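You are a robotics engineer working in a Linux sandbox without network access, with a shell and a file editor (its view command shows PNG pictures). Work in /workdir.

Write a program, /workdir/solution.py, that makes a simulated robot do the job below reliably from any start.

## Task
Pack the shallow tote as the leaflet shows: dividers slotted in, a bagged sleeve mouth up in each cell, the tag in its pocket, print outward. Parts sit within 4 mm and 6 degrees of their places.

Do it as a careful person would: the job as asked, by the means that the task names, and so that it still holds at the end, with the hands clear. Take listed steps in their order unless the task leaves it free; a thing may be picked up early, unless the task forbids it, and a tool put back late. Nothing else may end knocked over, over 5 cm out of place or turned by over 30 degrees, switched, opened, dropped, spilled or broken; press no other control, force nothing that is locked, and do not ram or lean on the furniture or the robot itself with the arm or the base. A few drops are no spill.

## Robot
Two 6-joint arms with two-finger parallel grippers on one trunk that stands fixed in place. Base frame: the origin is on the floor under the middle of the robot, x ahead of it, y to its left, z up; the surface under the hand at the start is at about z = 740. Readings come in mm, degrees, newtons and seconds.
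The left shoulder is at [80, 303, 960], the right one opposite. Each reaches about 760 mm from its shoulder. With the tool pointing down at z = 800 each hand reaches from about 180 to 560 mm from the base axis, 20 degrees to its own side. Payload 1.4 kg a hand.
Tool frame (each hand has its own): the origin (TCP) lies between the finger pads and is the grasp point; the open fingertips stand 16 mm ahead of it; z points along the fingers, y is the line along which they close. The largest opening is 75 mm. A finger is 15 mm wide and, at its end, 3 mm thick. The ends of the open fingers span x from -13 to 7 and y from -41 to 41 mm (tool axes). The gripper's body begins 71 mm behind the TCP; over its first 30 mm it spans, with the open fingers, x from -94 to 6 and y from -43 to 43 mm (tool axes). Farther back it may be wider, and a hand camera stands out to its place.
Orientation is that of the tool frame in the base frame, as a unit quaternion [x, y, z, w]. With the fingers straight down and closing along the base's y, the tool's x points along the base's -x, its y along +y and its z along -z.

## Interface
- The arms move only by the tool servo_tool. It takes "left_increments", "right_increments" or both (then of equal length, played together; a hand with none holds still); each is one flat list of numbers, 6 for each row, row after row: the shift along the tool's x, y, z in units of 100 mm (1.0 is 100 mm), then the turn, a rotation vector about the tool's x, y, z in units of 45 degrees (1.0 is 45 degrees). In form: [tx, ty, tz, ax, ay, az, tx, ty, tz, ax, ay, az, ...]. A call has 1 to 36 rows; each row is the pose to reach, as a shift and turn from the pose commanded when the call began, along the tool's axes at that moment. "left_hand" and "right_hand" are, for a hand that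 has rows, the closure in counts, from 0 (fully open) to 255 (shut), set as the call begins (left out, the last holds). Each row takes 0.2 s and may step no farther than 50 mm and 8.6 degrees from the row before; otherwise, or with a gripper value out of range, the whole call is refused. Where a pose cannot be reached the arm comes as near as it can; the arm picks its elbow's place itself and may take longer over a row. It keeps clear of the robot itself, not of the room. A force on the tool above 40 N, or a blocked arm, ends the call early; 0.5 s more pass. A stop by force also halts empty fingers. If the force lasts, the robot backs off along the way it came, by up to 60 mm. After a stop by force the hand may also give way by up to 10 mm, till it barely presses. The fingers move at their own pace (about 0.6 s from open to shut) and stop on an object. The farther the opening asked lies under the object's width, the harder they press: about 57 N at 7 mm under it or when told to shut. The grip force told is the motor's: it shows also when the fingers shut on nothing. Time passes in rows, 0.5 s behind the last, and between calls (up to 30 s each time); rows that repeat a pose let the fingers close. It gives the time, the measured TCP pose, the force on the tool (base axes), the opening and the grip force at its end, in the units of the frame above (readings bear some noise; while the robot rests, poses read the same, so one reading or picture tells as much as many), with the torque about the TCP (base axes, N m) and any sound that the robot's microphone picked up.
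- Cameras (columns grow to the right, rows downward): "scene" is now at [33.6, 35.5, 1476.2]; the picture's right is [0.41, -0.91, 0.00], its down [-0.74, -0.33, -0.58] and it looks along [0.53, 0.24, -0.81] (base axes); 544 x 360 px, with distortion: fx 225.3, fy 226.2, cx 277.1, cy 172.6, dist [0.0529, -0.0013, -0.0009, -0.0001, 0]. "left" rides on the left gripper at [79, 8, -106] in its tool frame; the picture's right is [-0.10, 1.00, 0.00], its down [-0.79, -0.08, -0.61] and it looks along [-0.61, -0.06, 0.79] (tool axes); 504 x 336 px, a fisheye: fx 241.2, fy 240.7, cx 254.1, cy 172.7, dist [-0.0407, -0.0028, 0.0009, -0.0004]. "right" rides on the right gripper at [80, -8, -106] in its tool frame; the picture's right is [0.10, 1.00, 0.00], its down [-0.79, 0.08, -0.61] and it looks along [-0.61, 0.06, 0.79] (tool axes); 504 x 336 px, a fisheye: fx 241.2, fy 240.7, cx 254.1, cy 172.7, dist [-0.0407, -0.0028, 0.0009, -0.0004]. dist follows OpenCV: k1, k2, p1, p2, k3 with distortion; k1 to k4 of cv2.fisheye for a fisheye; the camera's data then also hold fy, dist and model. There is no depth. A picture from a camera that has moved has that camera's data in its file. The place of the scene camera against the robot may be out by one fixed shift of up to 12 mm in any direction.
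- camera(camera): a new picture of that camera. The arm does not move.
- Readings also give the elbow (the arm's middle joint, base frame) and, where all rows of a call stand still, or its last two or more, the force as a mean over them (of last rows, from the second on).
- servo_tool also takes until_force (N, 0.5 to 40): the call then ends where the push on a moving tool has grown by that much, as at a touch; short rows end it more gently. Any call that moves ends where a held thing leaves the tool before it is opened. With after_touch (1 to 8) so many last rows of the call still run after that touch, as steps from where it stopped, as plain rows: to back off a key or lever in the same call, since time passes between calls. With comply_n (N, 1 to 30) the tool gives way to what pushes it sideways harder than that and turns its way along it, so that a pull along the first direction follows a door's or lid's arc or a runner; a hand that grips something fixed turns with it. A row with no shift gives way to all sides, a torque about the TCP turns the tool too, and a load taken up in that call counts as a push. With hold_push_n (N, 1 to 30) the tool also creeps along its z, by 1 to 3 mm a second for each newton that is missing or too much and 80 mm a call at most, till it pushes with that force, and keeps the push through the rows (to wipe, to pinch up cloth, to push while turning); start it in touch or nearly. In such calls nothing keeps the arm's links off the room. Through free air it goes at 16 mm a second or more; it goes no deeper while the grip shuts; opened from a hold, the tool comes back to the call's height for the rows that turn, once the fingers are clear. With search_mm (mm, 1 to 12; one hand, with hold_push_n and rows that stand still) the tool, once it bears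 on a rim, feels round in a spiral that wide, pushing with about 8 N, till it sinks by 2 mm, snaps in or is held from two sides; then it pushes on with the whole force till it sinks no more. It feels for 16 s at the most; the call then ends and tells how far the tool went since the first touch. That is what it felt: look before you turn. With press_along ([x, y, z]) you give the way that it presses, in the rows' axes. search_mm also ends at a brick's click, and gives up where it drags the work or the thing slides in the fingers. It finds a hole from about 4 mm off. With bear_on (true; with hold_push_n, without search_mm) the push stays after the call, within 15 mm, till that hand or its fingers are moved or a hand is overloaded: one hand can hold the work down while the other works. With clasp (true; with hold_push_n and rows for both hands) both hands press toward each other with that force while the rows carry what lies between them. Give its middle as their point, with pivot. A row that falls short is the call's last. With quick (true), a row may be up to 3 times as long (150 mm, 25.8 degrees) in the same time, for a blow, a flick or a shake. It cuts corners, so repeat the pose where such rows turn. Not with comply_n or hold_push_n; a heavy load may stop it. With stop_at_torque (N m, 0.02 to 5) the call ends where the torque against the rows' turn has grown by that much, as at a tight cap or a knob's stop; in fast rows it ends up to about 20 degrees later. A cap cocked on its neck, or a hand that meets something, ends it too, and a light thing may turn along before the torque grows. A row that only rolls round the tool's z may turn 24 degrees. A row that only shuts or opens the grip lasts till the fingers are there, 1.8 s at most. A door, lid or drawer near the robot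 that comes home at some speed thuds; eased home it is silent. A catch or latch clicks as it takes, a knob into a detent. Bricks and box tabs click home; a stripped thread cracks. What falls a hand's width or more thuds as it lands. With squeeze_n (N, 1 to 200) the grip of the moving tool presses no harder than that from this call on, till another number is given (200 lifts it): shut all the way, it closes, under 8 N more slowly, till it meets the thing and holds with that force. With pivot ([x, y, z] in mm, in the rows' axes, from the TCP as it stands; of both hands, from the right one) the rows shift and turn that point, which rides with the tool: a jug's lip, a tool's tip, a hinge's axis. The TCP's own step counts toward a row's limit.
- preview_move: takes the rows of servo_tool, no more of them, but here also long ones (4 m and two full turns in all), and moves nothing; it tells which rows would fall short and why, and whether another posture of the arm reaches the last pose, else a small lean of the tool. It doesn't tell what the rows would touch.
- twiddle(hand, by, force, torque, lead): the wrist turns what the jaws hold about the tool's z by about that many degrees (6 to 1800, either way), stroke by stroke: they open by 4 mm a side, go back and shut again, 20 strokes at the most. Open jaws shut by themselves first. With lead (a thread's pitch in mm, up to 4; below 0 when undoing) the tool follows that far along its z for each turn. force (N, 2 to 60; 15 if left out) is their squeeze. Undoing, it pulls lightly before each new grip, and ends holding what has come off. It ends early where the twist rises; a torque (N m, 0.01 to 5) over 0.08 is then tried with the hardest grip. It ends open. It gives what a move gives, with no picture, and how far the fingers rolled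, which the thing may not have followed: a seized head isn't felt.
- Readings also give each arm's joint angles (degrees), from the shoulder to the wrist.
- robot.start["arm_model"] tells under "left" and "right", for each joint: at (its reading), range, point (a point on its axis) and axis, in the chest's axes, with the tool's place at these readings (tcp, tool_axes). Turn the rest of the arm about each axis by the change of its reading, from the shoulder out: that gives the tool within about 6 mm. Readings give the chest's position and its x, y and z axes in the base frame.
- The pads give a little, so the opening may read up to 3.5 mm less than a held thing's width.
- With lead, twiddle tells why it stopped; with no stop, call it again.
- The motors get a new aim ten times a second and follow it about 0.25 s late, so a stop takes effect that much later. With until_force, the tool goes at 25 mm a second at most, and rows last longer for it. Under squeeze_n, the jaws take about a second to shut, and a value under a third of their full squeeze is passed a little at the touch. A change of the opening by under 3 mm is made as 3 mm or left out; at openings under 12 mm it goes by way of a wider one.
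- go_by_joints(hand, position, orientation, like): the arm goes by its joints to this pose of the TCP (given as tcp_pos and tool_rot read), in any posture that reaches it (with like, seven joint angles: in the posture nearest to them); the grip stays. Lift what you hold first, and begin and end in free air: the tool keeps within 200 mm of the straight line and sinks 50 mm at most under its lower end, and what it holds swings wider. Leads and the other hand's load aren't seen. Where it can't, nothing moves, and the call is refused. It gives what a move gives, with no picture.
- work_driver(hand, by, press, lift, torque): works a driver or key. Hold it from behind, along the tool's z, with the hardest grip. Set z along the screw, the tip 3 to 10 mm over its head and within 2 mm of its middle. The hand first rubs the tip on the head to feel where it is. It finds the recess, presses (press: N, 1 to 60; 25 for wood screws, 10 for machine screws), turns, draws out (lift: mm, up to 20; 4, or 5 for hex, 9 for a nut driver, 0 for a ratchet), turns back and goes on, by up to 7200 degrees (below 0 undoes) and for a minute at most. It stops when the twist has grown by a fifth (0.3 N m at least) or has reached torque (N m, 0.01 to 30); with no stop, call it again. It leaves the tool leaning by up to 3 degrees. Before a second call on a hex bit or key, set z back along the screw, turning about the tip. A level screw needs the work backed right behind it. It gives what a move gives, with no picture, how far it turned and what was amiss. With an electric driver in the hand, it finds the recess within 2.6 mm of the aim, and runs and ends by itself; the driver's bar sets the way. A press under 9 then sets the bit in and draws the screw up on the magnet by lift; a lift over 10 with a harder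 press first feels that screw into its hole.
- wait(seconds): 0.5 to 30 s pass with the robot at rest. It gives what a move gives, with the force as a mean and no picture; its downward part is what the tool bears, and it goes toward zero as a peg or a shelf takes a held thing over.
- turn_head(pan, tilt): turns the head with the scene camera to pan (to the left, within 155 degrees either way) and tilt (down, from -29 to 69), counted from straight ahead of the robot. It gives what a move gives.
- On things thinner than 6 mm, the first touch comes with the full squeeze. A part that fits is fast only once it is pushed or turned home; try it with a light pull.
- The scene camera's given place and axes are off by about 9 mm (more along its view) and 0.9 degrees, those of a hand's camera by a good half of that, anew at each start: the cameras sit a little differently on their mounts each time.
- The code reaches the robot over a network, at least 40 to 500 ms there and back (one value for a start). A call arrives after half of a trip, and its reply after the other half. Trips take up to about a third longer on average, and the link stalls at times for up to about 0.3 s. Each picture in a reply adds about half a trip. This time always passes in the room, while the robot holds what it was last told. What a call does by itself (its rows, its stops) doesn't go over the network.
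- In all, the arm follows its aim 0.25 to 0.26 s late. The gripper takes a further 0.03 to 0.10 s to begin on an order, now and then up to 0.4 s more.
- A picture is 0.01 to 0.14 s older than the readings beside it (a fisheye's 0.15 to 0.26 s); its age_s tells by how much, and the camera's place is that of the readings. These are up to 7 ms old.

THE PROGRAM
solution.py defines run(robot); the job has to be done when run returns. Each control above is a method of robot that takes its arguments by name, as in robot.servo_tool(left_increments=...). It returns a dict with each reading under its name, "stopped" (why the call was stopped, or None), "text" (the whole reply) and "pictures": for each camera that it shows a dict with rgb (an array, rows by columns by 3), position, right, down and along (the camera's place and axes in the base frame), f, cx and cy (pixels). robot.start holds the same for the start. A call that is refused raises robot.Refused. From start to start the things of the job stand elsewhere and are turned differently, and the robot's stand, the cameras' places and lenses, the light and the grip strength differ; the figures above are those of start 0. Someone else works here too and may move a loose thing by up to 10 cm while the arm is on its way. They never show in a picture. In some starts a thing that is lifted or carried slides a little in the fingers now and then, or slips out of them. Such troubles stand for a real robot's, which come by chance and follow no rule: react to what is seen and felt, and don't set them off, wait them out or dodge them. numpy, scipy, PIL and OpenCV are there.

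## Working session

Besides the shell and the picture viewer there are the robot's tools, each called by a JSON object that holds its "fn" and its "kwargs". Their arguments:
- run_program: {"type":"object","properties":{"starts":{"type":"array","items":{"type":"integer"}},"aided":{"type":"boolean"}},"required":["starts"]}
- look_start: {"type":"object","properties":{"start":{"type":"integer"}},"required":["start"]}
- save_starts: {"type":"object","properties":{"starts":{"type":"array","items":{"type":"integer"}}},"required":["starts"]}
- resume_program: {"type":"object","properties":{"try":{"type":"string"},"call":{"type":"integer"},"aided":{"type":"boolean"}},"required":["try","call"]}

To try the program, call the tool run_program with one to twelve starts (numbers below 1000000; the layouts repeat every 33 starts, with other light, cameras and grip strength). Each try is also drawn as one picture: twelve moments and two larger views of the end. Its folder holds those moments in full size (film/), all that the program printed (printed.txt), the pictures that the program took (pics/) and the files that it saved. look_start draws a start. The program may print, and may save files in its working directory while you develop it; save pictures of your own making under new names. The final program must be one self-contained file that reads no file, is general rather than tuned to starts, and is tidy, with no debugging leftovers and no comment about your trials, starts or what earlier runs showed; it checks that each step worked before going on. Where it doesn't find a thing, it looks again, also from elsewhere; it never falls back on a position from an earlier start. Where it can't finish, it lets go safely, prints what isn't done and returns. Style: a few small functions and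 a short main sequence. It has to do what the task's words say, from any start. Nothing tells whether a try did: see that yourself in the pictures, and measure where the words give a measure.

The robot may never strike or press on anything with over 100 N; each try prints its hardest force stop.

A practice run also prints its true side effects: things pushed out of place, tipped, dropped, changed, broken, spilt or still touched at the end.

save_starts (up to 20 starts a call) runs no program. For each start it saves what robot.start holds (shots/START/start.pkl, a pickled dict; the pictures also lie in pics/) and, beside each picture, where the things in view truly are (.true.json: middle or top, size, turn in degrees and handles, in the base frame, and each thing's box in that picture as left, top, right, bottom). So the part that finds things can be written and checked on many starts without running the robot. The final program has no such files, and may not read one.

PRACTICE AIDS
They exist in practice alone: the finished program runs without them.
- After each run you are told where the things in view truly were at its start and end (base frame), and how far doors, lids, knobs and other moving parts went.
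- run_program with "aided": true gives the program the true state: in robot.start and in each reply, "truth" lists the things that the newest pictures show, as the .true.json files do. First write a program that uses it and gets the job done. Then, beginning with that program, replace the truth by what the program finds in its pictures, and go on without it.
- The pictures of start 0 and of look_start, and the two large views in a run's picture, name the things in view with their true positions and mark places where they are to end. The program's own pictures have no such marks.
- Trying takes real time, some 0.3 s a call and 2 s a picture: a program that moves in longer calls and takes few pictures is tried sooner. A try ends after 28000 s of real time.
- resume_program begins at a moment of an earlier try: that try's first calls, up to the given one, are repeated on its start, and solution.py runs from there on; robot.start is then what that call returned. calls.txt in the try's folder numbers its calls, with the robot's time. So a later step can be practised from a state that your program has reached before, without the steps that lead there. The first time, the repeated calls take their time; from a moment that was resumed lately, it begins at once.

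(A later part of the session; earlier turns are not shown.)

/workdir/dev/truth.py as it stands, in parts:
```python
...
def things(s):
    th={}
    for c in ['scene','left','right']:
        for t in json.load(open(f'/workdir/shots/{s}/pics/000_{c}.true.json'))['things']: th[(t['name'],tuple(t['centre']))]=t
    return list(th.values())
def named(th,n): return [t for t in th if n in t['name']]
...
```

View /tmp/a.png

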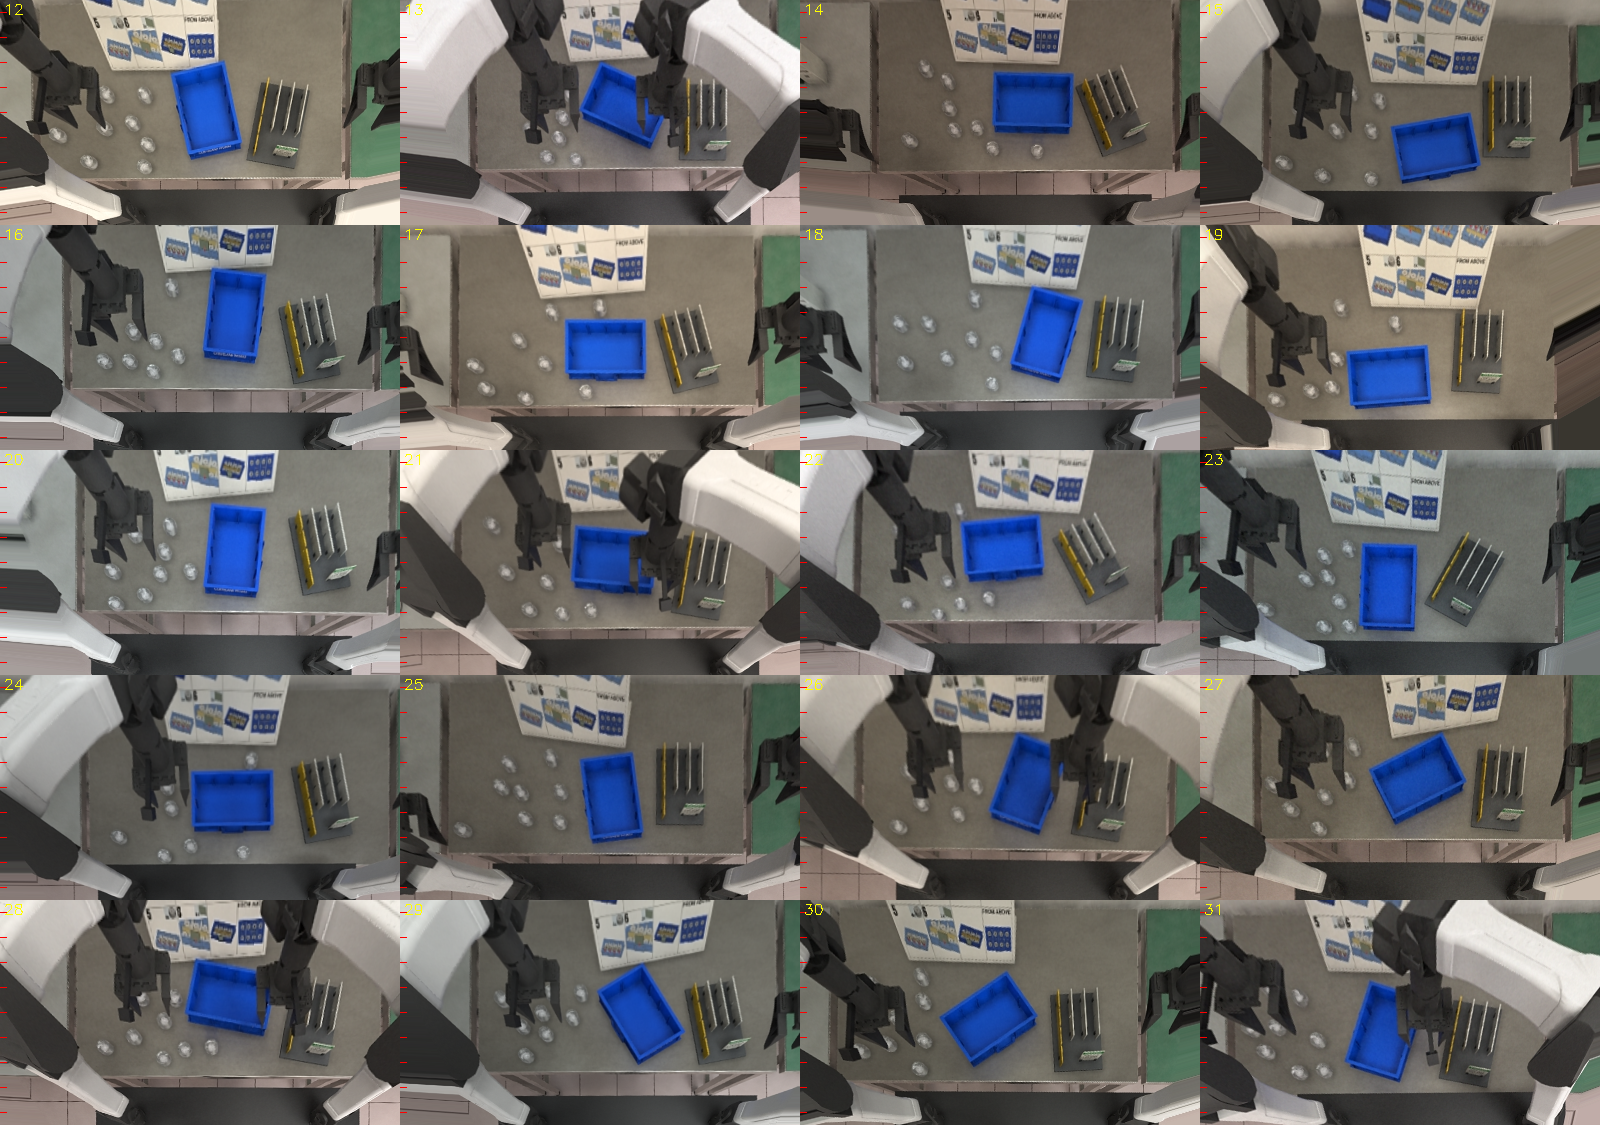

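```bash
cd /workdir; ls; ls dev runs; cat dev/kin.py; cat dev/fit0.py
```

```text
dev
pics
runs
shots
solution.py
start0
dev:
base0.py
base1.py
fit0.py
kin.py
mont.py
truth.py

runs:
003_start9
004_start9
005_start20
006_start20
import numpy as np, cv2
from scipy.spatial.transform import Rotation as Rot

TABLE = 740.
FLIP = np.diag([-1., 1., -1.])
SIDE = {'left': 1., 'right': -1.}

def pose(p=(0, 0, 0), R=None):
    T = np.eye(4)
    T[:3, 3] = p
    if R is not None:
        T[:3, :3] = R
    return T

def turn(axes, *angles):
    return Rot.from_euler(axes, angles if len(angles) > 1 else angles[0], degrees=True).as_matrix()

def downward(yaw=0., lean=0., roll=0.):
    return turn('ZYX', yaw, -lean, roll) @ FLIP

def inv(T):
    return pose(-T[:3, :3].T @ T[:3, 3], T[:3, :3].T)

def apply(T, P):
    return np.asarray(P, float) @ T[:3, :3].T + T[:3, 3]

def twist(v):
    return pose(v[:3], Rot.from_rotvec(v[3:], degrees=True).as_matrix())

def untwist(T):
    return np.r_[T[:3, 3], Rot.from_matrix(T[:3, :3]).as_rotvec(degrees=True)]

UPPER, FORE, FORE_BEND, WRIST = 264., np.hypot(245., 60.), np.degrees(np.arctan2(60., 245.)), 74.
TIP = np.array([44., 0., 166.3])

def forward(hand, q):
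    az, a, b, c, side, roll = q
    s = lambda d: np.array([np.sin(np.radians(d)), 0., np.cos(np.radians(d))])
    w = np.array([20., 0., 960.]) + UPPER * s(a) + FORE * s(a + b - FORE_BEND) + WRIST * s(a + b + c)
    Z = turn('Z', az)
    R = Z @ turn('YXZ', a + b + c - 180., side, roll) @ FLIP
    return pose(np.array([60., 300. * SIDE[hand], 0.]) + Z @ w + R @ TIP, R)

def inverse(hand, T):
    w = T[:3, 3] - T[:3, :3] @ TIP - [60., 300. * SIDE[hand], 960.]
    az = np.degrees(np.arctan2(w[1], w[0]))
    pitch, side, roll = Rot.from_matrix(turn('Z', -az) @ T[:3, :3] @ FLIP).as_euler('YXZ', degrees=True)
    r = np.hypot(w[0], w[1]) - 20. + WRIST * np.sin(np.radians(pitch))
    z = w[2] + WRIST * np.cos(np.radians(pitch))
    d = np.hypot(r, z)
    bend = np.arccos(np.clip((d * d - UPPER ** 2 - FORE ** 2) / (2 * UPPER * FORE), -1, 1))
    a = np.degrees(np.arctan2(r, z) - np.arctan2(FORE * np.sin(bend), UPPER + FORE * np.cos(bend)))
    b = np.degrees(bend) + FORE_BEND
    return np.array([az, a, b, 180. + pitch - a - b, side, roll]), UPPER + FORE - d

def read(r, h):
    return pose(r[h + '_tcp_pos'], Rot.from_quat(r[h + '_tool_rot']).as_matrix())

def cam_pose(pic):
    U, _, V = np.linalg.svd(np.array([pic['right'], pic['down'], pic['along']]).T)
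    return pose(pic['position'], U @ V)

def project(pic, P):
    """Pixels of points given in the camera's frame."""
    P = np.asarray(P, float)
    k = pic['dist']
    rho = np.maximum(np.hypot(P[..., 0], P[..., 1]), 1e-9)
    if pic['model'] == 'fisheye':
        t = np.arctan2(rho, P[..., 2])
        u = np.minimum(t, 1.6) ** 2
        g = t * (1 + u * (k[0] + u * (k[1] + u * (k[2] + u * k[3])))) / rho
        x, y = P[..., 0] * g, P[..., 1] * g
    else:
        z = np.maximum(P[..., 2], rho / 3)
        a, b = P[..., 0] / z, P[..., 1] / z
        u = a * a + b * b
        g = 1 + u * (k[0] + u * (k[1] + u * k[4]))
        x = a * g + 2 * k[2] * a * b + k[3] * (u + 2 * a * a)
        y = b * g + k[2] * (u + 2 * b * b) + 2 * k[3] * a * b
    return np.stack([pic['cx'] + pic['f'] * x, pic['cy'] + pic['fy'] * y], -1)
from kin import *
def sample(img, uv):
    uv = np.asarray(uv, np.float32)
    return cv2.remap(img, uv[..., 0], uv[..., 1], cv2.INTER_LINEAR, borderMode=cv2.BORDER_REPLICATE)

def line(a, b, inward, spacing=5.):
    a, b = np.array(a, float), np.array(b, float)
    n = max(2, int(np.linalg.norm(b - a) / spacing))
    P = a + (b - a) * ((np.arange(n) + .5) / n)[:, None]
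    return np.hstack([P, np.tile((b - a) / np.linalg.norm(b - a), (n, 1)), np.tile(inward, (n, 1))])

def find_edges(pic, img, ok, T, E, reach, least):
    """T object->camera. returns index, pixel, normal, strength"""
    C = apply(T, E[:, :3])
    uv = project(pic, C)
    t = project(pic, apply(T, E[:, :3] + E[:, 3:6])) - uv
    t /= np.linalg.norm(t, axis=1, keepdims=True) + 1e-9
    n = np.c_[-t[:, 1], t[:, 0]]
    n *= np.sign(((project(pic, apply(T, E[:, :3] + E[:, 6:9])) - uv) * n).sum(1))[:, None]
    s = np.arange(-reach - 1.5, reach + 1.6, .5)
    at = uv[:, None] + n[:, None] * s[None, :, None]
    prof = sum(sample(img, at + k * t[:, None]) for k in (-1, 0, 1)) / 3
    g = (prof[:, 3:] - prof[:, :-3])
    sm = (s[3:] + s[:-3]) / 2
    good = sample(ok, at)[:, 1:-2] > .99
    h, w = img.shape
    good &= ((at[..., 0] > 2) & (at[..., 0] < w - 3) & (at[..., 1] > 2) & (at[..., 1] < h - 3))[:, 1:-2]
    peak = np.zeros_like(good)
    peak[:, 1:-1] = (g[:, 1:-1] >= g[:, :-2]) & (g[:, 1:-1] > g[:, 2:]) & good[:, 1:-1]
    score = np.where(peak, g, 0) * (1 - .5 * (sm / reach) ** 2)
    k = np.clip(score.argmax(1), 1, len(sm) - 2)
    i = np.arange(len(E))
    a, b, c = g[i, k - 1], g[i, k], g[i, k + 1]
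    d = sm[k] + .25 * (a - c) / np.minimum(a - 2 * b + c, -1e-6)
    seen = good[:, len(sm) // 2] & (C[:, 2] > 5)
    keep = (score[i, k] > least) & (C[:, 2] > 5)
    return keep, uv + n * d[:, None], n, b, seen

def solve(pic, T, P, uv, n, w, T0, sig, scale, iters=4):
    """T = T0 @ twist(x)"""
    for _ in range(iters):
        f = lambda M: ((project(pic, apply(M, P)) - uv) * n).sum(1)
        r = f(T)
        J = np.array([(f(T @ twist(e * .01)) - r) / .01 for e in np.eye(6)]).T
        W = w / (1 + (r / scale) ** 2) ** 2
        x = untwist(inv(T0) @ T)
        H = J.T @ (J * W[:, None]) + np.diag(1 / sig ** 2)
        T = T @ twist(-np.linalg.solve(H, J.T @ (W * r) + x / sig ** 2))
    return T, f(T), H

def free_mask(pic):
    rgb = pic['rgb'].astype(np.float32)
    dark = (cv2.GaussianBlur(rgb, (0, 0), 1).max(2) < 62).astype(np.uint8)
    return 1 - cv2.dilate(dark, np.ones((5, 5), np.uint8)).astype(np.float32)
```

```bash
cd /workdir; cat dev/base1.py; cat dev/mont.py dev/truth.py; cat /tmp/t.py; cat /tmp/g2.py; cat /tmp/c.py
```

```text
import pickle
class Arm:
    def __init__(s,robot,h):
        s.robot=robot; s.h=h; s.r=robot.start; s.cmd=read(s.r,h)
    def go(s,T,step=40.,tr=7.,hold=1,grip=None,quiet=False,**kw):
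        D=untwist(inv(s.cmd)@T)
        n=max(1,int(np.ceil(max(np.linalg.norm(D[:3])/step,np.linalg.norm(D[3:])/tr))))
        if n+hold>36:
            s.go(s.cmd@twist(D/2),step,tr,0,grip,True)
            return s.go(T,step,tr,hold,grip,quiet,**kw)
        rows=[D*min(k,n)/n/[100,100,100,45,45,45] for k in range(1,n+1+hold)]
        a={s.h+'_increments':[float(x) for x in np.ravel(rows)]}
        if grip is not None: a[s.h+'_hand']=int(grip)
        s.r=s.robot.servo_tool(**a,**kw)
        s.cmd=T.copy()
        M=read(s.r,s.h)
        if not quiet: print(s.h,'go',T[:3,3].round(1),'err',(M[:3,3]-T[:3,3]).round(1),'dq',(inverse(s.h,M)[0]-inverse(s.h,T)[0]).round(2),'F',s.r[s.h+'_ft_force'],'w',s.r[s.h+'_gripper_width'],s.r['stopped'])
        return s.r
N=[0]
def snap(robot,cam,tag='',arm=None):
    r=robot.camera(camera=cam)
    pickle.dump(dict(pic=r['pictures'][cam],truth=r.get('truth'),r={k:v for k,v in arm.r.items() if k not in('pictures','text','truth')} if arm else None,cmd=arm.cmd if arm else None,cam=cam),open('snap%03d_%s_%s.pkl'%(N[0],cam,tag),'wb')); N[0]+=1
    return r
def thing(r,name):
    return [t for t in r['truth'] if name in t['name']]
np.set_printoptions(suppress=True,linewidth=200)
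import sys,cv2,numpy as np,os
def mont(ims,cols,out,scale=1.,labels=None):
    ims=[cv2.resize(i,None,fx=scale,fy=scale,interpolation=cv2.INTER_CUBIC if scale>=1 else cv2.INTER_AREA) for i in ims]
    h=max(i.shape[0] for i in ims); w=max(i.shape[1] for i in ims)
    rows=(len(ims)+cols-1)//cols
    M=np.zeros((rows*h,cols*w,3),np.uint8)
    for k,i in enumerate(ims):
        if labels: cv2.putText(i,str(labels[k]),(3,14),0,.5,(0,255,255),1)
        M[k//cols*h:k//cols*h+i.shape[0],k%cols*w:k%cols*w+i.shape[1]]=i
    cv2.imwrite(out,M)
if __name__=='__main__':
    cols=int(sys.argv[1]); sc=float(sys.argv[2]); fs=sys.argv[3:]
    mont([cv2.imread(f) for f in fs],cols,'/tmp/a.png',sc,[os.path.basename(f) for f in fs])
import json,pickle,numpy as np
def things(s):
    th={}
    for c in ['scene','left','right']:
        for t in json.load(open(f'/workdir/shots/{s}/pics/000_{c}.true.json'))['things']: th[(t['name'],tuple(t['centre']))]=t
    return list(th.values())
def named(th,n): return [t for t in th if n in t['name']]
def start(s): return pickle.load(open(f'/workdir/shots/{s}/start.pkl','rb'))
import sys,pickle,glob; sys.path.insert(0,'/workdir/dev')
from fit0 import *
from mont import mont
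np.set_printoptions(precision=2,suppress=True,linewidth=160)
G=dict(L=150,W=100,l=139,w=89,H=60,fl=145,fw=95)
def edges(c,G,fine):
    E=[]
    for ax,sg in [(0,1),(0,-1),(1,1),(1,-1)]:
        def seg(d,z,half,inw):
            a=np.zeros(3);b=np.zeros(3);a[ax]=b[ax]=sg*d;a[1-ax]=-half;b[1-ax]=half;a[2]=b[2]=z
            i=np.zeros(3);i[ax]=sg*inw
            return line(a,b,i)
        o,i_,oo,ii,f,ff=(G['L'],G['l'],G['W'],G['w'],G['fl'],G['fw']) if ax==0 else (G['W'],G['w'],G['L'],G['l'],G['fw'],G['fl'])
        cc=c[ax]*sg
        e=seg(o,G['H'],oo-3,-1)
        if ax==1 and sg==-1 and cc>o-40: e=e[abs(e[:,0])>48]
        if cc<o or fine: E.append(np.c_[e,np.full(len(e),ax if cc<o else 6+ax)])
        if cc>o+25:
            e=seg(f,0,ff-3,-1)
            if ax==1 and sg==-1: e=e[abs(e[:,0])>55]
            E.append(np.c_[e,np.full(len(e),2+ax)])
        if cc<i_-15 and fine:
            e=seg(i_,G['H'],ii-3,1); E.append(np.c_[e,np.full(len(e),4+ax)])
    return np.vstack(E)
def fit(pic,Tt,G):
    rgb=pic['rgb'].astype(np.float32); img=cv2.GaussianBlur(rgb[...,2]-rgb[...,0],(0,0),.6); ok=free_mask(pic)
    bl=cv2.GaussianBlur((img/(rgb[...,2]+10)>.5).astype(np.float32)*100,(0,0),1)
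    T0=inv(cam_pose(pic))@Tt;T=T0.copy()
    for reach,fine in [(35,0),(20,0),(10,0),(5,0),(4,1),(2.5,1),(2,1)]:
        E=edges(inv(T)[:3,3],G,fine)
        k,uv,n,b,seen=find_edges(pic,img if fine else bl,ok,T,E,reach,8)
        T,r,H=solve(pic,T,E[k,:3],uv[k],n[k],np.where(E[k,9]>=6,.01,1.),T0,np.array([20,20,20,5,5,5.]),reach/3)
    return T,E[k],uv[k],n[k],r,H
if __name__=='__main__':
  Tt=pose([411,-116,740],turn('Z',-93))@pose([0,4,0])
  fs=sorted(glob.glob('/workdir/runs/004_start9/snap*_tote*'))
  D=[pickle.load(open(f,'rb')) for f in fs]
  for it in range(3):
    out=[fit(d['pic'],Tt,G) for d in D]
    # joint geometry update
    keys=['l','w','fl','fw','W']; A=np.zeros((5,5));b=np.zeros(5)
    for d,(T,E,uv,n,r,H) in zip(D,out):
        f=lambda M,P:((project(d['pic'],apply(M,P))-uv)*n).sum(1)
        P=E[:,:3]; J=[(f(T@twist(e*.01),P)-r)/.01 for e in np.eye(6)]
        for kind,ax in [(4,0),(5,1),(2,0),(3,1),(1,1)]:
            Q=P.copy(); m=E[:,9]==kind; Q[m,ax]+=.01*np.sign(Q[m,ax]); J.append((f(T,Q)-r)/.01)
        J=np.array(J).T; W=(E[:,9]<6)/(1+(r/.7)**2)**2
        Hh=J.T@(J*W[:,None]);g=J.T@(W*r); K=np.linalg.inv(Hh[:6,:6]+np.eye(6)*.01)
        A+=Hh[6:,6:]-Hh[6:,:6]@K@Hh[:6,6:]; b+=g[6:]-Hh[6:,:6]@K@g[:6]
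    for kk,x in zip(keys,-np.linalg.solve(A,b)): G[kk]+=x
    print(G)
  for d,(T,E,uv,n,r,H) in zip(D,out):
    e=untwist(inv(cam_pose(d['pic']))@Tt@inv(T))
    print(d['cam'],len(r),'med %.2f'%np.median(abs(r)),e,np.sqrt(np.diag(np.linalg.inv(H)))*.5)
  E=np.vstack([o[1] for o in out]);r=np.concatenate([o[4] for o in out])
  for k in range(8): print(k,(E[:,9]==k).sum(),np.median(r[E[:,9]==k]).round(2),np.median(abs(r[E[:,9]==k])).round(2))
  pickle.dump([(d,o[0]) for d,o in zip(D,out)],open('/tmp/fits.pkl','wb'))
import sys,pickle,glob; sys.path.insert(0,'/workdir/dev'); sys.path.insert(0,'/tmp')
from fit0 import *
np.set_printoptions(precision=2,suppress=True,linewidth=200)
groups=[]
for s in range(33):
    d=pickle.load(open(f'shots/{s}/start.pkl','rb'))
    for h in ['left','right']: groups.append((h,[(d['pictures'][h],inv(cam_pose(d['pictures'][h]))@read(d,h),d[h+'_gripper_width'])]))
for run in ['005_start20','004_start9']:
    D=[pickle.load(open(f,'rb')) for f in sorted(glob.glob(f'runs/{run}/snap*own*'))]
    D=[d for d in D if d['r']['right_gripper_width']>10]
    groups.append(('right',[(d['pic'],inv(cam_pose(D[0]['pic']))@read(D[0]['r'],'right'),d['r']['right_gripper_width']) for d in D]))
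ZO=np.array([14,-2,-14,-30,-55.]); ZI=np.array([13,5,-5,-20,-40.])
x=np.array([3,5,7.5,13,21, -2,-9,-16,-30,-55, 5.,7.])
def model(x,w):
    E=[]
    for s in (-1,1):
        for i in range(4):
            E.append(line([x[11],s*(w/2+x[i]),ZO[i]],[x[11],s*(w/2+x[i+1]),ZO[i+1]],[0,s,0],2.5))
            E.append(line([x[5+i],s*w/2,ZI[i]],[x[6+i],s*w/2,ZI[i+1]],[0,-s,0],2.5)[:,:]  if False else np.array([np.r_[np.array([x[5+i],s*w/2,ZI[i]])*(1-k)+k*np.array([x[6+i],s*w/2,ZI[i+1]]),np.array([x[6+i]-x[5+i],0,ZI[i+1]-ZI[i]])/20,0,-s,0] for k in np.linspace(.1,.9,5)]))
        E+= [np.array([[x[10],s*(w/2+k),16,0,1,0,0,0,1] for k in (1.,1.25,1.5,1.75,2.)])]
    return np.vstack(E)
def model(x,w):
    E=[];k=np.linspace(.1,.9,5)[:,None]
    for s in (-1,1):
        for i in range(4):
            for a,b,o in (([x[11],s*(w/2+x[i]),ZO[i]],[x[11],s*(w/2+x[i+1]),ZO[i+1]],s),([x[5+i],s*w/2,ZI[i]],[x[6+i],s*w/2,ZI[i+1]],-s)):
                a,b=np.array(a),np.array(b);E.append(np.c_[a+k*(b-a),np.tile((b-a)/np.linalg.norm(b-a),(5,1)),np.tile([0,o,0],(5,1))])
        E+= [np.array([[x[10],s*(w/2+k),16,0,1,0,0,0,1] for k in (1.,1.25,1.5,1.75,2.)])]
    return np.vstack(E)
X=[np.eye(4) for g in groups]
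imgs=[[cv2.GaussianBlur(p['rgb'].max(2).astype(np.float32),(0,0),.6) for p,_,_ in g] for h,g in groups]
one=np.ones((336,504),np.float32)
sig=np.array([4,4,4,.5,.5,.5])
for it,reach in enumerate([14,10,8,6,4,3,3,3,2.5,2,2,2]):
    A=np.diag(np.r_[np.full(11,.01),100]);b=np.zeros(12);keep=[];res=[]
    for gi,(h,g) in enumerate(groups):
        Hh=np.zeros((18,18));gg=np.zeros(18);T0=g[0][1];rs=[]
        c=pose(inv(T0)[:3,3])
        for (pic,_,w),img in zip(g,imgs[gi]):
            E=model(x,w);T=T0@c@X[gi]@inv(c)
            k,uv,n,st,seen=find_edges(pic,np.minimum(img,130),one,T,E,reach,10)
            f=lambda M,E:((project(pic,apply(T0@c@M@inv(c),E[k,:3]))-uv[k])*n[k]).sum(1)
            r=f(X[gi],E);J=[(f(X[gi]@twist(e*.01),E)-r)/.01 for e in np.eye(6)]+[(f(X[gi],model(x+e*.01,w))-r)/.01 for e in np.eye(12)]
            J=np.array(J).T;W=4/(1+(r/(reach/3))**2)**2;Hh+=J.T@(J*W[:,None]);gg+=J.T@(W*r);rs+=list(r)
        Hh[:6,:6]+=np.diag(1/sig**2);gg[:6]+=untwist(X[gi])/sig**2
        K=np.linalg.inv(Hh[:6,:6]);A+=Hh[6:,6:]-Hh[6:,:6]@K@Hh[:6,6:];b+=gg[6:]-Hh[6:,:6]@K@gg[:6];keep.append((K,gg[:6],Hh[:6,6:]));res.append(np.median(np.abs(rs)))
    dx=-np.linalg.solve(A,b)*(it>0);x=x+dx
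    for gi,(K,g6,B) in enumerate(keep): X[gi]=X[gi]@twist(-K@(g6+B@dx))
    print(x,np.median(res).round(2),np.max(res).round(2))
U=np.array([untwist(m) for m in X])
for h in ['left','right']:
    m=[g[0]==h for g in groups];print(h,U[m].mean(0),U[m].std(0),abs(U[m]).max(0))
print(U[[18,19,-1,41,-2]]); print(np.array(res))
import sys,pickle,glob; sys.path.insert(0,'/workdir/dev')
from fit0 import *
import importlib.util
from scipy.optimize import least_squares
sys.path.insert(0,'/tmp'); import t as tt
np.set_printoptions(precision=2,suppress=True,linewidth=160)
F=pickle.load(open('/tmp/fits.pkl','rb'))
G=dict(L=150,W=100,l=138,w=88.1,H=60,fl=147.5,fw=97)
def grav(h,q):
    # lever arms for point masses: forearm mid, wrist, gripper
    def pts(q):
        T=forward(h,q); az,a,b,c=q[:4]
        return np.array([apply(T,[-44,0,-110])[2], apply(T,-TIP)[2]-WRIST*np.cos(np.radians(a+b+c)), UPPER*np.cos(np.radians(a))])
    return np.array([(pts(q+e*.1)-pts(q-e*.1))/np.radians(.2) for e in np.eye(6)])@[1,1.2,1.5]/-1000
for h in ['right','left']:
    S=[]
    prev=None
    for i,(d,T) in enumerate(F):
        if d['cam']!=h: continue
        q=inverse(h,read(d['r'],h))[0]; sg=np.sign(q-prev) if prev is not None else np.zeros(6); prev=q
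        if i in (32,34,22): continue
        Tt=cam_pose(d['pic'])@T
        T,E,uv,n,r,H=tt.fit(d['pic'],Tt,G)
        S.append((q,inv(read(d['r'],h))@cam_pose(d['pic']),T,np.linalg.cholesky(H).T,grav(h,q),sg,(inverse(h,d['cmd'])[0]-q)))
    print(h,'cam in tool sd',np.std([untwist(inv(S[0][1])@s[1]) for s in S],0))
    C0=S[0][1]
    for name,use in [('off',[1,0,0,0,0]),('off+grav',[1,1,0,0,0]),('off+grav+back',[1,1,1,0,0]),('off+grav+cmd',[1,1,0,1,0]),('off+grav+scale',[1,1,0,0,1]),('all',[1,1,1,1,1])]:
        def res(x,raw=False):
            Tt=pose([411+x[0],-116+x[1],740],turn('Z',-93+x[2]))@pose([0,4,0]); o=[]
            for q,C,T,Lh,g,sg,dc in S:
                qq=q+x[9:15]+use[1]*x[15:21]*g+use[2]*x[21:27]*sg+use[3]*x[27:33]*dc+use[4]*x[33:39]*(q-[0,45,90,45,0,0])/50
                P=inv(forward(h,qq)@C0@twist(x[3:9]))@Tt
                e=untwist(inv(T)@P)
                o.append(e if raw else np.linalg.solve(np.linalg.cholesky(np.linalg.inv(Lh.T@Lh)*.5+np.diag([.3,.3,.3,.1,.1,.1])**2),e))
            if raw: return np.array(o)
            return np.r_[np.concatenate(o),x/np.r_[.5,.5,.5,5,5,5,1,1,1,[3]*6,[5]*6,[1]*18]]
        s=least_squares(res,np.zeros(39),loss='soft_l1'); x=s.x
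        print(name,'rms',res(x,True).std(0),'\n  tote',x[:3],'cam',x[3:9],'off',x[9:15],'\n  grav',x[15:21],'back',x[21:27],'cmd',x[27:33],'scale',x[33:39])
```

```bash
cd /workdir; python dev/mont.py 3 1.0 shots/{0,1,2,3,4,5,6,7,8}/pics/000_scene.png; cp /tmp/a.png /tmp/a1.png; ls runs/003_start9/pics runs/005_start20 | head -100
```

```text
runs/003_start9/pics:
000_left.json
000_left.png
000_right.json
000_right.png
000_scene.json
000_scene.png
002_scene.json
002_scene.png
004_right.json
004_right.png
006_right.json
006_right.png
009_right.json
009_right.png
011_right.json
011_right.png
014_right.json
014_right.png
016_right.json
016_right.png
020_right.json
020_right.png
022_right.json
022_right.png
025_right.json
025_right.png
027_right.json
027_right.png
030_right.json
030_right.png
032_right.json
032_right.png
035_right.json
035_right.png
037_left.json
037_left.png
039_left.json
039_left.png
042_left.json
042_left.png

runs/005_start20:
calls.txt
film
film.png
log.pkl
pics
printed.txt
snap000_right_tote.pkl
snap001_right_tote.pkl
snap002_right_tote.pkl
snap003_right_tote.pkl
snap004_right_tote.pkl
snap005_right_tote.pkl
snap006_right_tote.pkl
snap007_right_tote.pkl
snap008_right_tote.pkl
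snap009_right_tote.pkl
snap010_right_tote.pkl
snap011_right_tote.pkl
snap012_right_tote.pkl
snap013_right_tote.pkl
snap014_right_tote.pkl
snap015_right_tote.pkl
snap016_right_own.pkl
snap017_right_own.pkl
snap018_right_own.pkl
snap019_right_own.pkl
snap020_right_own.pkl
snap021_right_own.pkl
snap022_right_own.pkl
snap023_scene_.pkl
snap024_right_stand.pkl
snap025_right_stand.pkl
snap026_right_stand.pkl
snap027_right_stand.pkl
snap028_right_stand.pkl
snap029_right_stand.pkl
snap030_right_.pkl
snap031_right_wall.pkl
snap032_right_wall.pkl
snap033_right_wall.pkl
snap034_right_wall.pkl
snap035_right_wall.pkl
snap036_scene_.pkl
solution.py
```

View /tmp/a1.png

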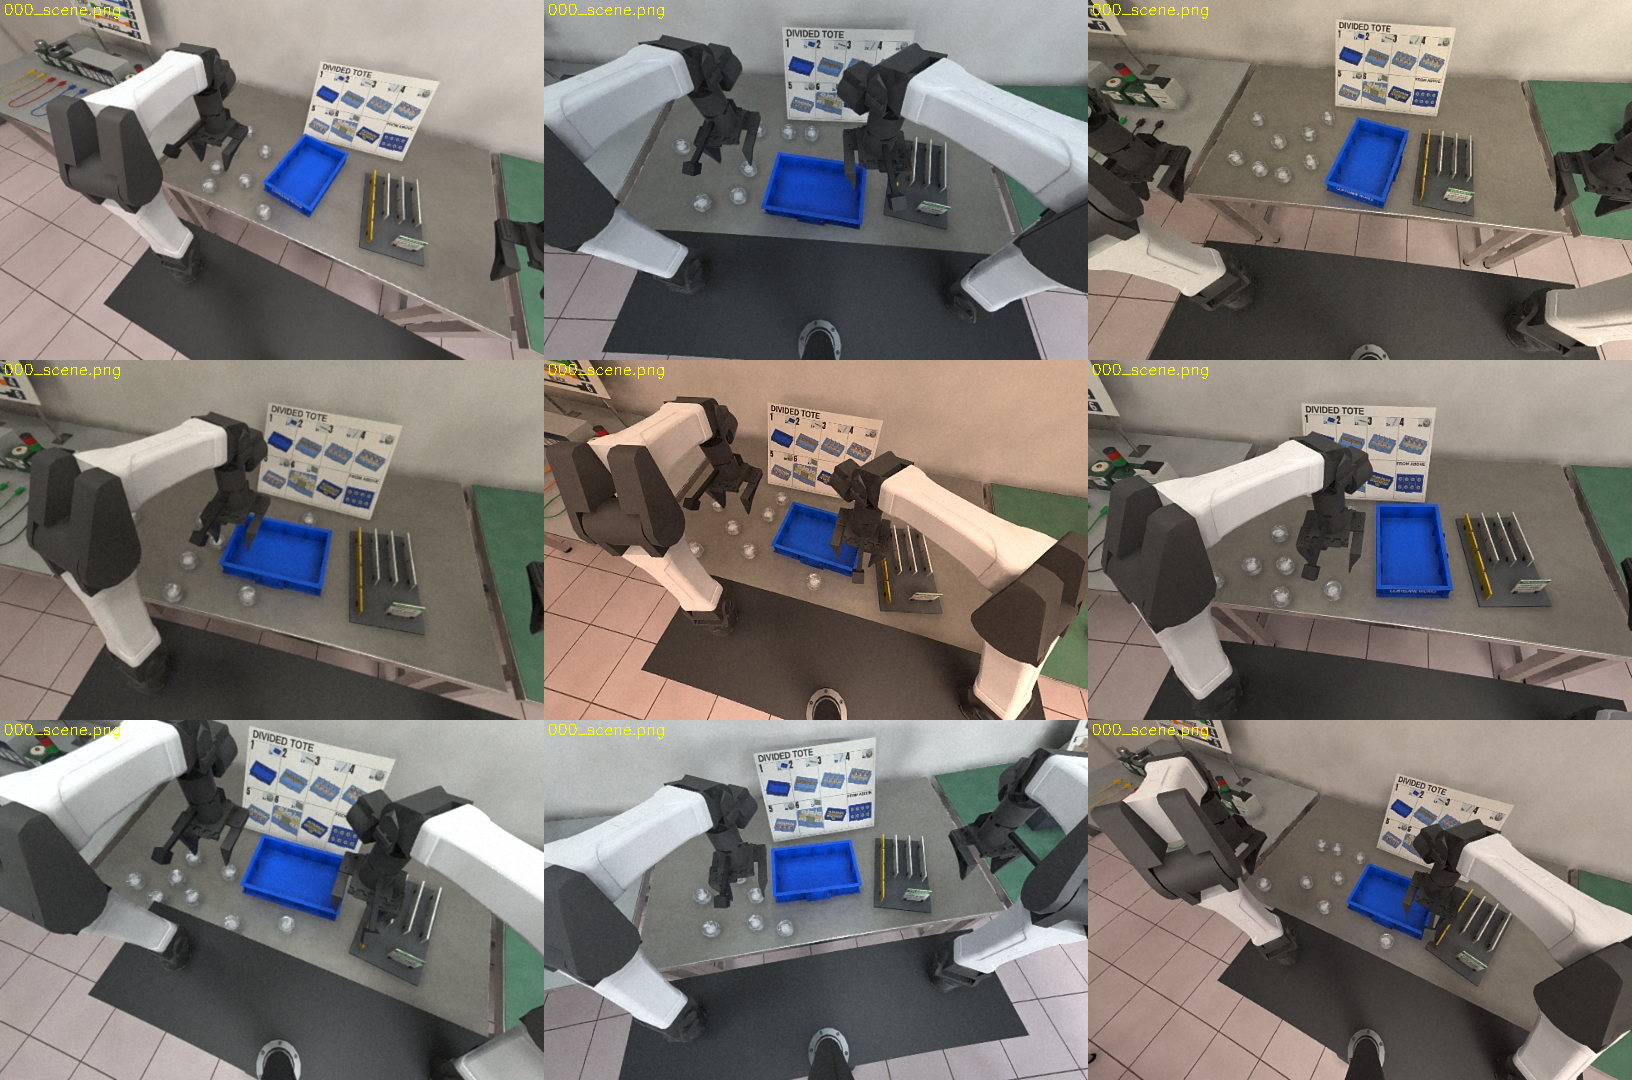

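```bash
mkdir -p /workdir/src; cd /workdir; cat > src/a_geo.py <<'EOF'
import cv2
import numpy as np
from scipy.spatial.transform import Rotation

# Lengths are in mm and angles in degrees. Poses are 4 x 4 matrices, or arrays of them.
TABLE = 740.
HANDS = ('right', 'left')
OTHER = {'right': 'left', 'left': 'right'}
SIDE = {'right': -1., 'left': 1.}
X, Y, Z = 0, 1, 2


# ---------------------------------------------------------------- geometry

def shift(x=0., y=0., z=0.):
    offset = np.stack(np.broadcast_arrays(x, y, z), -1)
    pose = np.tile(np.eye(4), offset.shape[:-1] + (1, 1))
    pose[..., :3, 3] = offset
    return pose


def turn(axis, angle):
    angle = np.radians(angle)
    i, j = (axis + 1) % 3, (axis + 2) % 3
    pose = np.tile(np.eye(4), np.shape(angle) + (1, 1))
    pose[..., i, i] = pose[..., j, j] = np.cos(angle)
    pose[..., j, i], pose[..., i, j] = np.sin(angle), -np.sin(angle)
    return pose


def on_table(place):
    """Pose of a thing that stands at (x, y, yaw)."""
    place = np.asarray(place, float)
    return shift(place[..., 0], place[..., 1], TABLE) @ turn(Z, place[..., 2])


def downward(yaw=0., lean=0.):
    """A tool that points down and leans toward the heading yaw, its camera trailing."""
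    return turn(Z, yaw) @ turn(Y, 180. - np.asarray(lean, float))


def twist(vector):
    pose = shift(*vector[:3])
    pose[:3, :3] = Rotation.from_rotvec(np.radians(vector[3:])).as_matrix()
    return pose


def untwist(pose):
    return np.r_[pose[:3, 3], np.degrees(Rotation.from_matrix(pose[:3, :3]).as_rotvec())]


def apply(pose, points):
    return np.asarray(points, float) @ np.swapaxes(pose[..., :3, :3], -1, -2) + (
        pose[..., None, :3, 3] if pose.ndim > 2 else pose[:3, 3])


def angle_of(x, y):
    return np.degrees(np.arctan2(y, x))


def wrap(angle):
    return (angle + 180.) % 360. - 180.


def grid(*axes):
    return np.stack(np.meshgrid(*axes, indexing='ij'), -1).reshape(-1, len(axes)).astype(float)


def slope(function, at, step=.01):
    """Value and Jacobian of a vector function."""
    value = function(at)
    return value, np.array([function(at + step * e) - value for e in np.eye(len(at))]).T / step


inv, norm = np.linalg.inv, np.linalg.norm


# ---------------------------------------------------------------- arm kinematics

UPPER_ARM, FOREARM, FOREARM_BEND, WRIST = 264., 252.2, 13.76, 74.
WRIST_TO_TCP = np.array([44., 0., 166.3])
JOINT_LOW = np.array([-110., -88., 2., -88., -88., -118.])
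JOINT_HIGH = np.array([110., 118., 175., 88., 88., 118.])


def arm_base(hand):
    return np.array([60., 300. * SIDE[hand], 960.])


def arm_frames(hand, joints):
    """Poses of the shoulder, the elbow, the two wrist joints and the tool."""
    swing, raised, bent, pitch, side, roll = np.moveaxis(joints, -1, 0)
    shoulder = shift(*arm_base(hand)) @ turn(Z, swing) @ shift(20.) @ turn(Y, raised)
    elbow = shoulder @ shift(z=UPPER_ARM) @ turn(Y, bent - FOREARM_BEND)
    wrist = elbow @ shift(z=FOREARM) @ turn(Y, pitch + FOREARM_BEND)
    flange = wrist @ shift(z=WRIST) @ turn(X, -side) @ turn(Z, -roll)
    return shoulder, elbow, wrist, flange, flange @ shift(*WRIST_TO_TCP)


def forward(hand, joints):
    return arm_frames(hand, joints)[-1]


def inverse(hand, tool):
    """Joint angles for a tool pose, and the room left to the nearest limit (in about mm)."""
    flange = tool[..., :3, 3] - tool[..., :3, :3] @ WRIST_TO_TCP - arm_base(hand)
    swing = angle_of(flange[..., X], flange[..., Y])
    axes = turn(Z, -swing) @ tool
    pitch = angle_of(-axes[..., Z, Z], -axes[..., X, Z])
    side = np.degrees(np.arcsin(np.clip(axes[..., Y, Z], -1, 1)))
    roll = angle_of(axes[..., Y, Y], -axes[..., Y, X])
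    out = norm(flange[..., :2], axis=-1) - 20. + WRIST * np.sin(np.radians(pitch))
    up = flange[..., Z] + WRIST * np.cos(np.radians(pitch))
    span = np.hypot(out, up)
    bend = np.arccos(np.clip((span ** 2 - UPPER_ARM ** 2 - FOREARM ** 2) / (2 * UPPER_ARM * FOREARM), -1, 1))
    raised = angle_of(up, out) - angle_of(UPPER_ARM + FOREARM * np.cos(bend), FOREARM * np.sin(bend))
    bent = np.degrees(bend) + FOREARM_BEND
    joints = np.stack([swing, raised, bent, 180. + pitch - raised - bent, side, roll], -1)
    limits = 2.5 * np.minimum(joints - JOINT_LOW, JOINT_HIGH - joints).min(-1)
    return joints, np.minimum(np.minimum(UPPER_ARM + FOREARM - span, out - 150.), limits)


def room(hand, tool):
    return inverse(hand, tool)[1]
EOF
cat > /tmp/p0.py <<'EOF'
import sys; sys.path[:0]=['/workdir/dev','/workdir/src']
import kin, truth
from a_geo import *
rng=np.random.default_rng(0)
for i in range(3):
    q=rng.uniform([-60,0,40,0,-30,-100],[60,60,120,60,30,100])
    T=forward('left',q); print(abs(T-kin.forward('left',q)).max(), abs(inverse('left',T)[0]-q).max())
print(abs(downward(30,20)[:3,:3]-kin.downward(30,20)).max())
import pickle
L=[]
for s in range(33):
    th=truth.things(s)
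    t=truth.named(th,'shallow')[0]; st=truth.named(th,'divider stand')[0]; lf=truth.named(th,'leaflet'); sl=[x['centre'][:2] for x in truth.named(th,'sleeve')]
    T=on_table([*t['centre'][:2],t['yaw']])@shift(0,4)
    yaw=(st['yaw']+90+90)%180-90
    print(s,T[:2,3].round(),t['yaw'],st['centre'],yaw,len(sl),[(l['centre'],l['size'],l['yaw']) for l in lf])
    L.append(dict(tote=np.r_[T[:2,3],t['yaw']],stand=np.r_[st['centre'][:2],yaw],sleeves=np.array(sl,float),leaflet=lf[0] if lf else None))
pickle.dump(L,open('/workdir/dev/layouts.pkl','wb'))
EOF
python /tmp/p0.py
```

```text
0.03038361807716683 4.973799150320701e-14
0.03708417401912811 1.4210854715202004e-14
0.029081914699816025 1.5987211554602254e-14
2.220446049250313e-16
0 [537. 145.] 170.0 [510.0, -179.0, 753.0] 8.0 8 []
1 [341.  40.] -95.0 [414.0, -295.0, 753.0] -10.0 8 []
2 [510.  61.] -13.0 [511.0, -204.0, 753.0] -6.0 8 []
3 [452. 141.] -91.0 [460.0, -176.0, 753.0] 5.0 8 []
4 [412. 139.] -93.0 [392.0, -162.0, 753.0] 14.0 8 [([723.0, 232.0, 873.0], [420.0, 193.0, 265.0], -89.0)]
5 [508. -42.] 6.0 [522.0, -309.0, 753.0] 9.0 8 []
6 [421. 125.] 94.0 [400.0, -199.0, 753.0] -5.0 8 [([656.0, 183.0, 873.0], [420.0, 193.0, 265.0], -88.0)]
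7 [481. -46.] -92.0 [435.0, -360.0, 753.0] -16.0 8 []
8 [405. 100.] -90.0 [412.0, -198.0, 753.0] -13.0 8 []
9 [ 415. -116.] -93.0 [413.0, -388.0, 753.0] 2.0 8 []
10 [551.  49.] 95.0 [536.0, -296.0, 753.0] -7.0 8 []
11 [455. 150.] -90.0 [471.0, -203.0, 753.0] 18.0 8 []
12 [470.  74.] -168.0 [434.0, -199.0, 753.0] -11.0 8 []
13 [509.  -9.] 65.0 [464.0, -319.0, 753.0] -1.0 8 []
14 [531. -31.] 88.0 [511.0, -348.0, 753.0] 21.0 8 []
15 [343. -45.] -79.0 [479.0, -334.0, 753.0] 0.0 8 []
16 [539. -40.] -6.0 [468.0, -342.0, 753.0] 12.0 8 []
17 [436.  53.] -90.0 [448.0, -267.0, 753.0] 14.0 8 []
18 [468. -81.] -16.0 [462.0, -359.0, 753.0] -7.0 8 []
19 [338. 149.] 94.0 [447.0, -194.0, 753.0] -3.0 8 []
20 [491. -43.] -5.0 [514.0, -378.0, 753.0] 12.0 8 []
21 [473.  45.] -95.0 [424.0, -293.0, 753.0] -10.0 8 []
22 [549. 109.] -85.0 [522.0, -240.0, 753.0] 27.0 8 []
23 [379. 150.] 179.0 [425.0, -139.0, 753.0] -29.0 8 []
24 [416. -23.] -89.0 [434.0, -379.0, 753.0] 11.0 8 []
25 [432.  33.] -172.0 [501.0, -239.0, 753.0] 0.0 8 []
26 [461.  -1.] -19.0 [430.0, -288.0, 753.0] -9.0 8 []
27 [492.  28.] 117.0 [474.0, -289.0, 753.0] -5.0 8 []
28 [511. -12.] 79.0 [438.0, -323.0, 753.0] -10.0 8 []
29 [485. -51.] -149.0 [474.0, -351.0, 753.0] 10.0 8 []
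30 [452. 136.] -55.0 [427.0, -201.0, 753.0] 3.0 8 []
31 [400. 162.] 162.0 [372.0, -159.0, 753.0] -11.0 8 []
32 [569.  28.] -102.0 [531.0, -295.0, 753.0] 5.0 8 []
```

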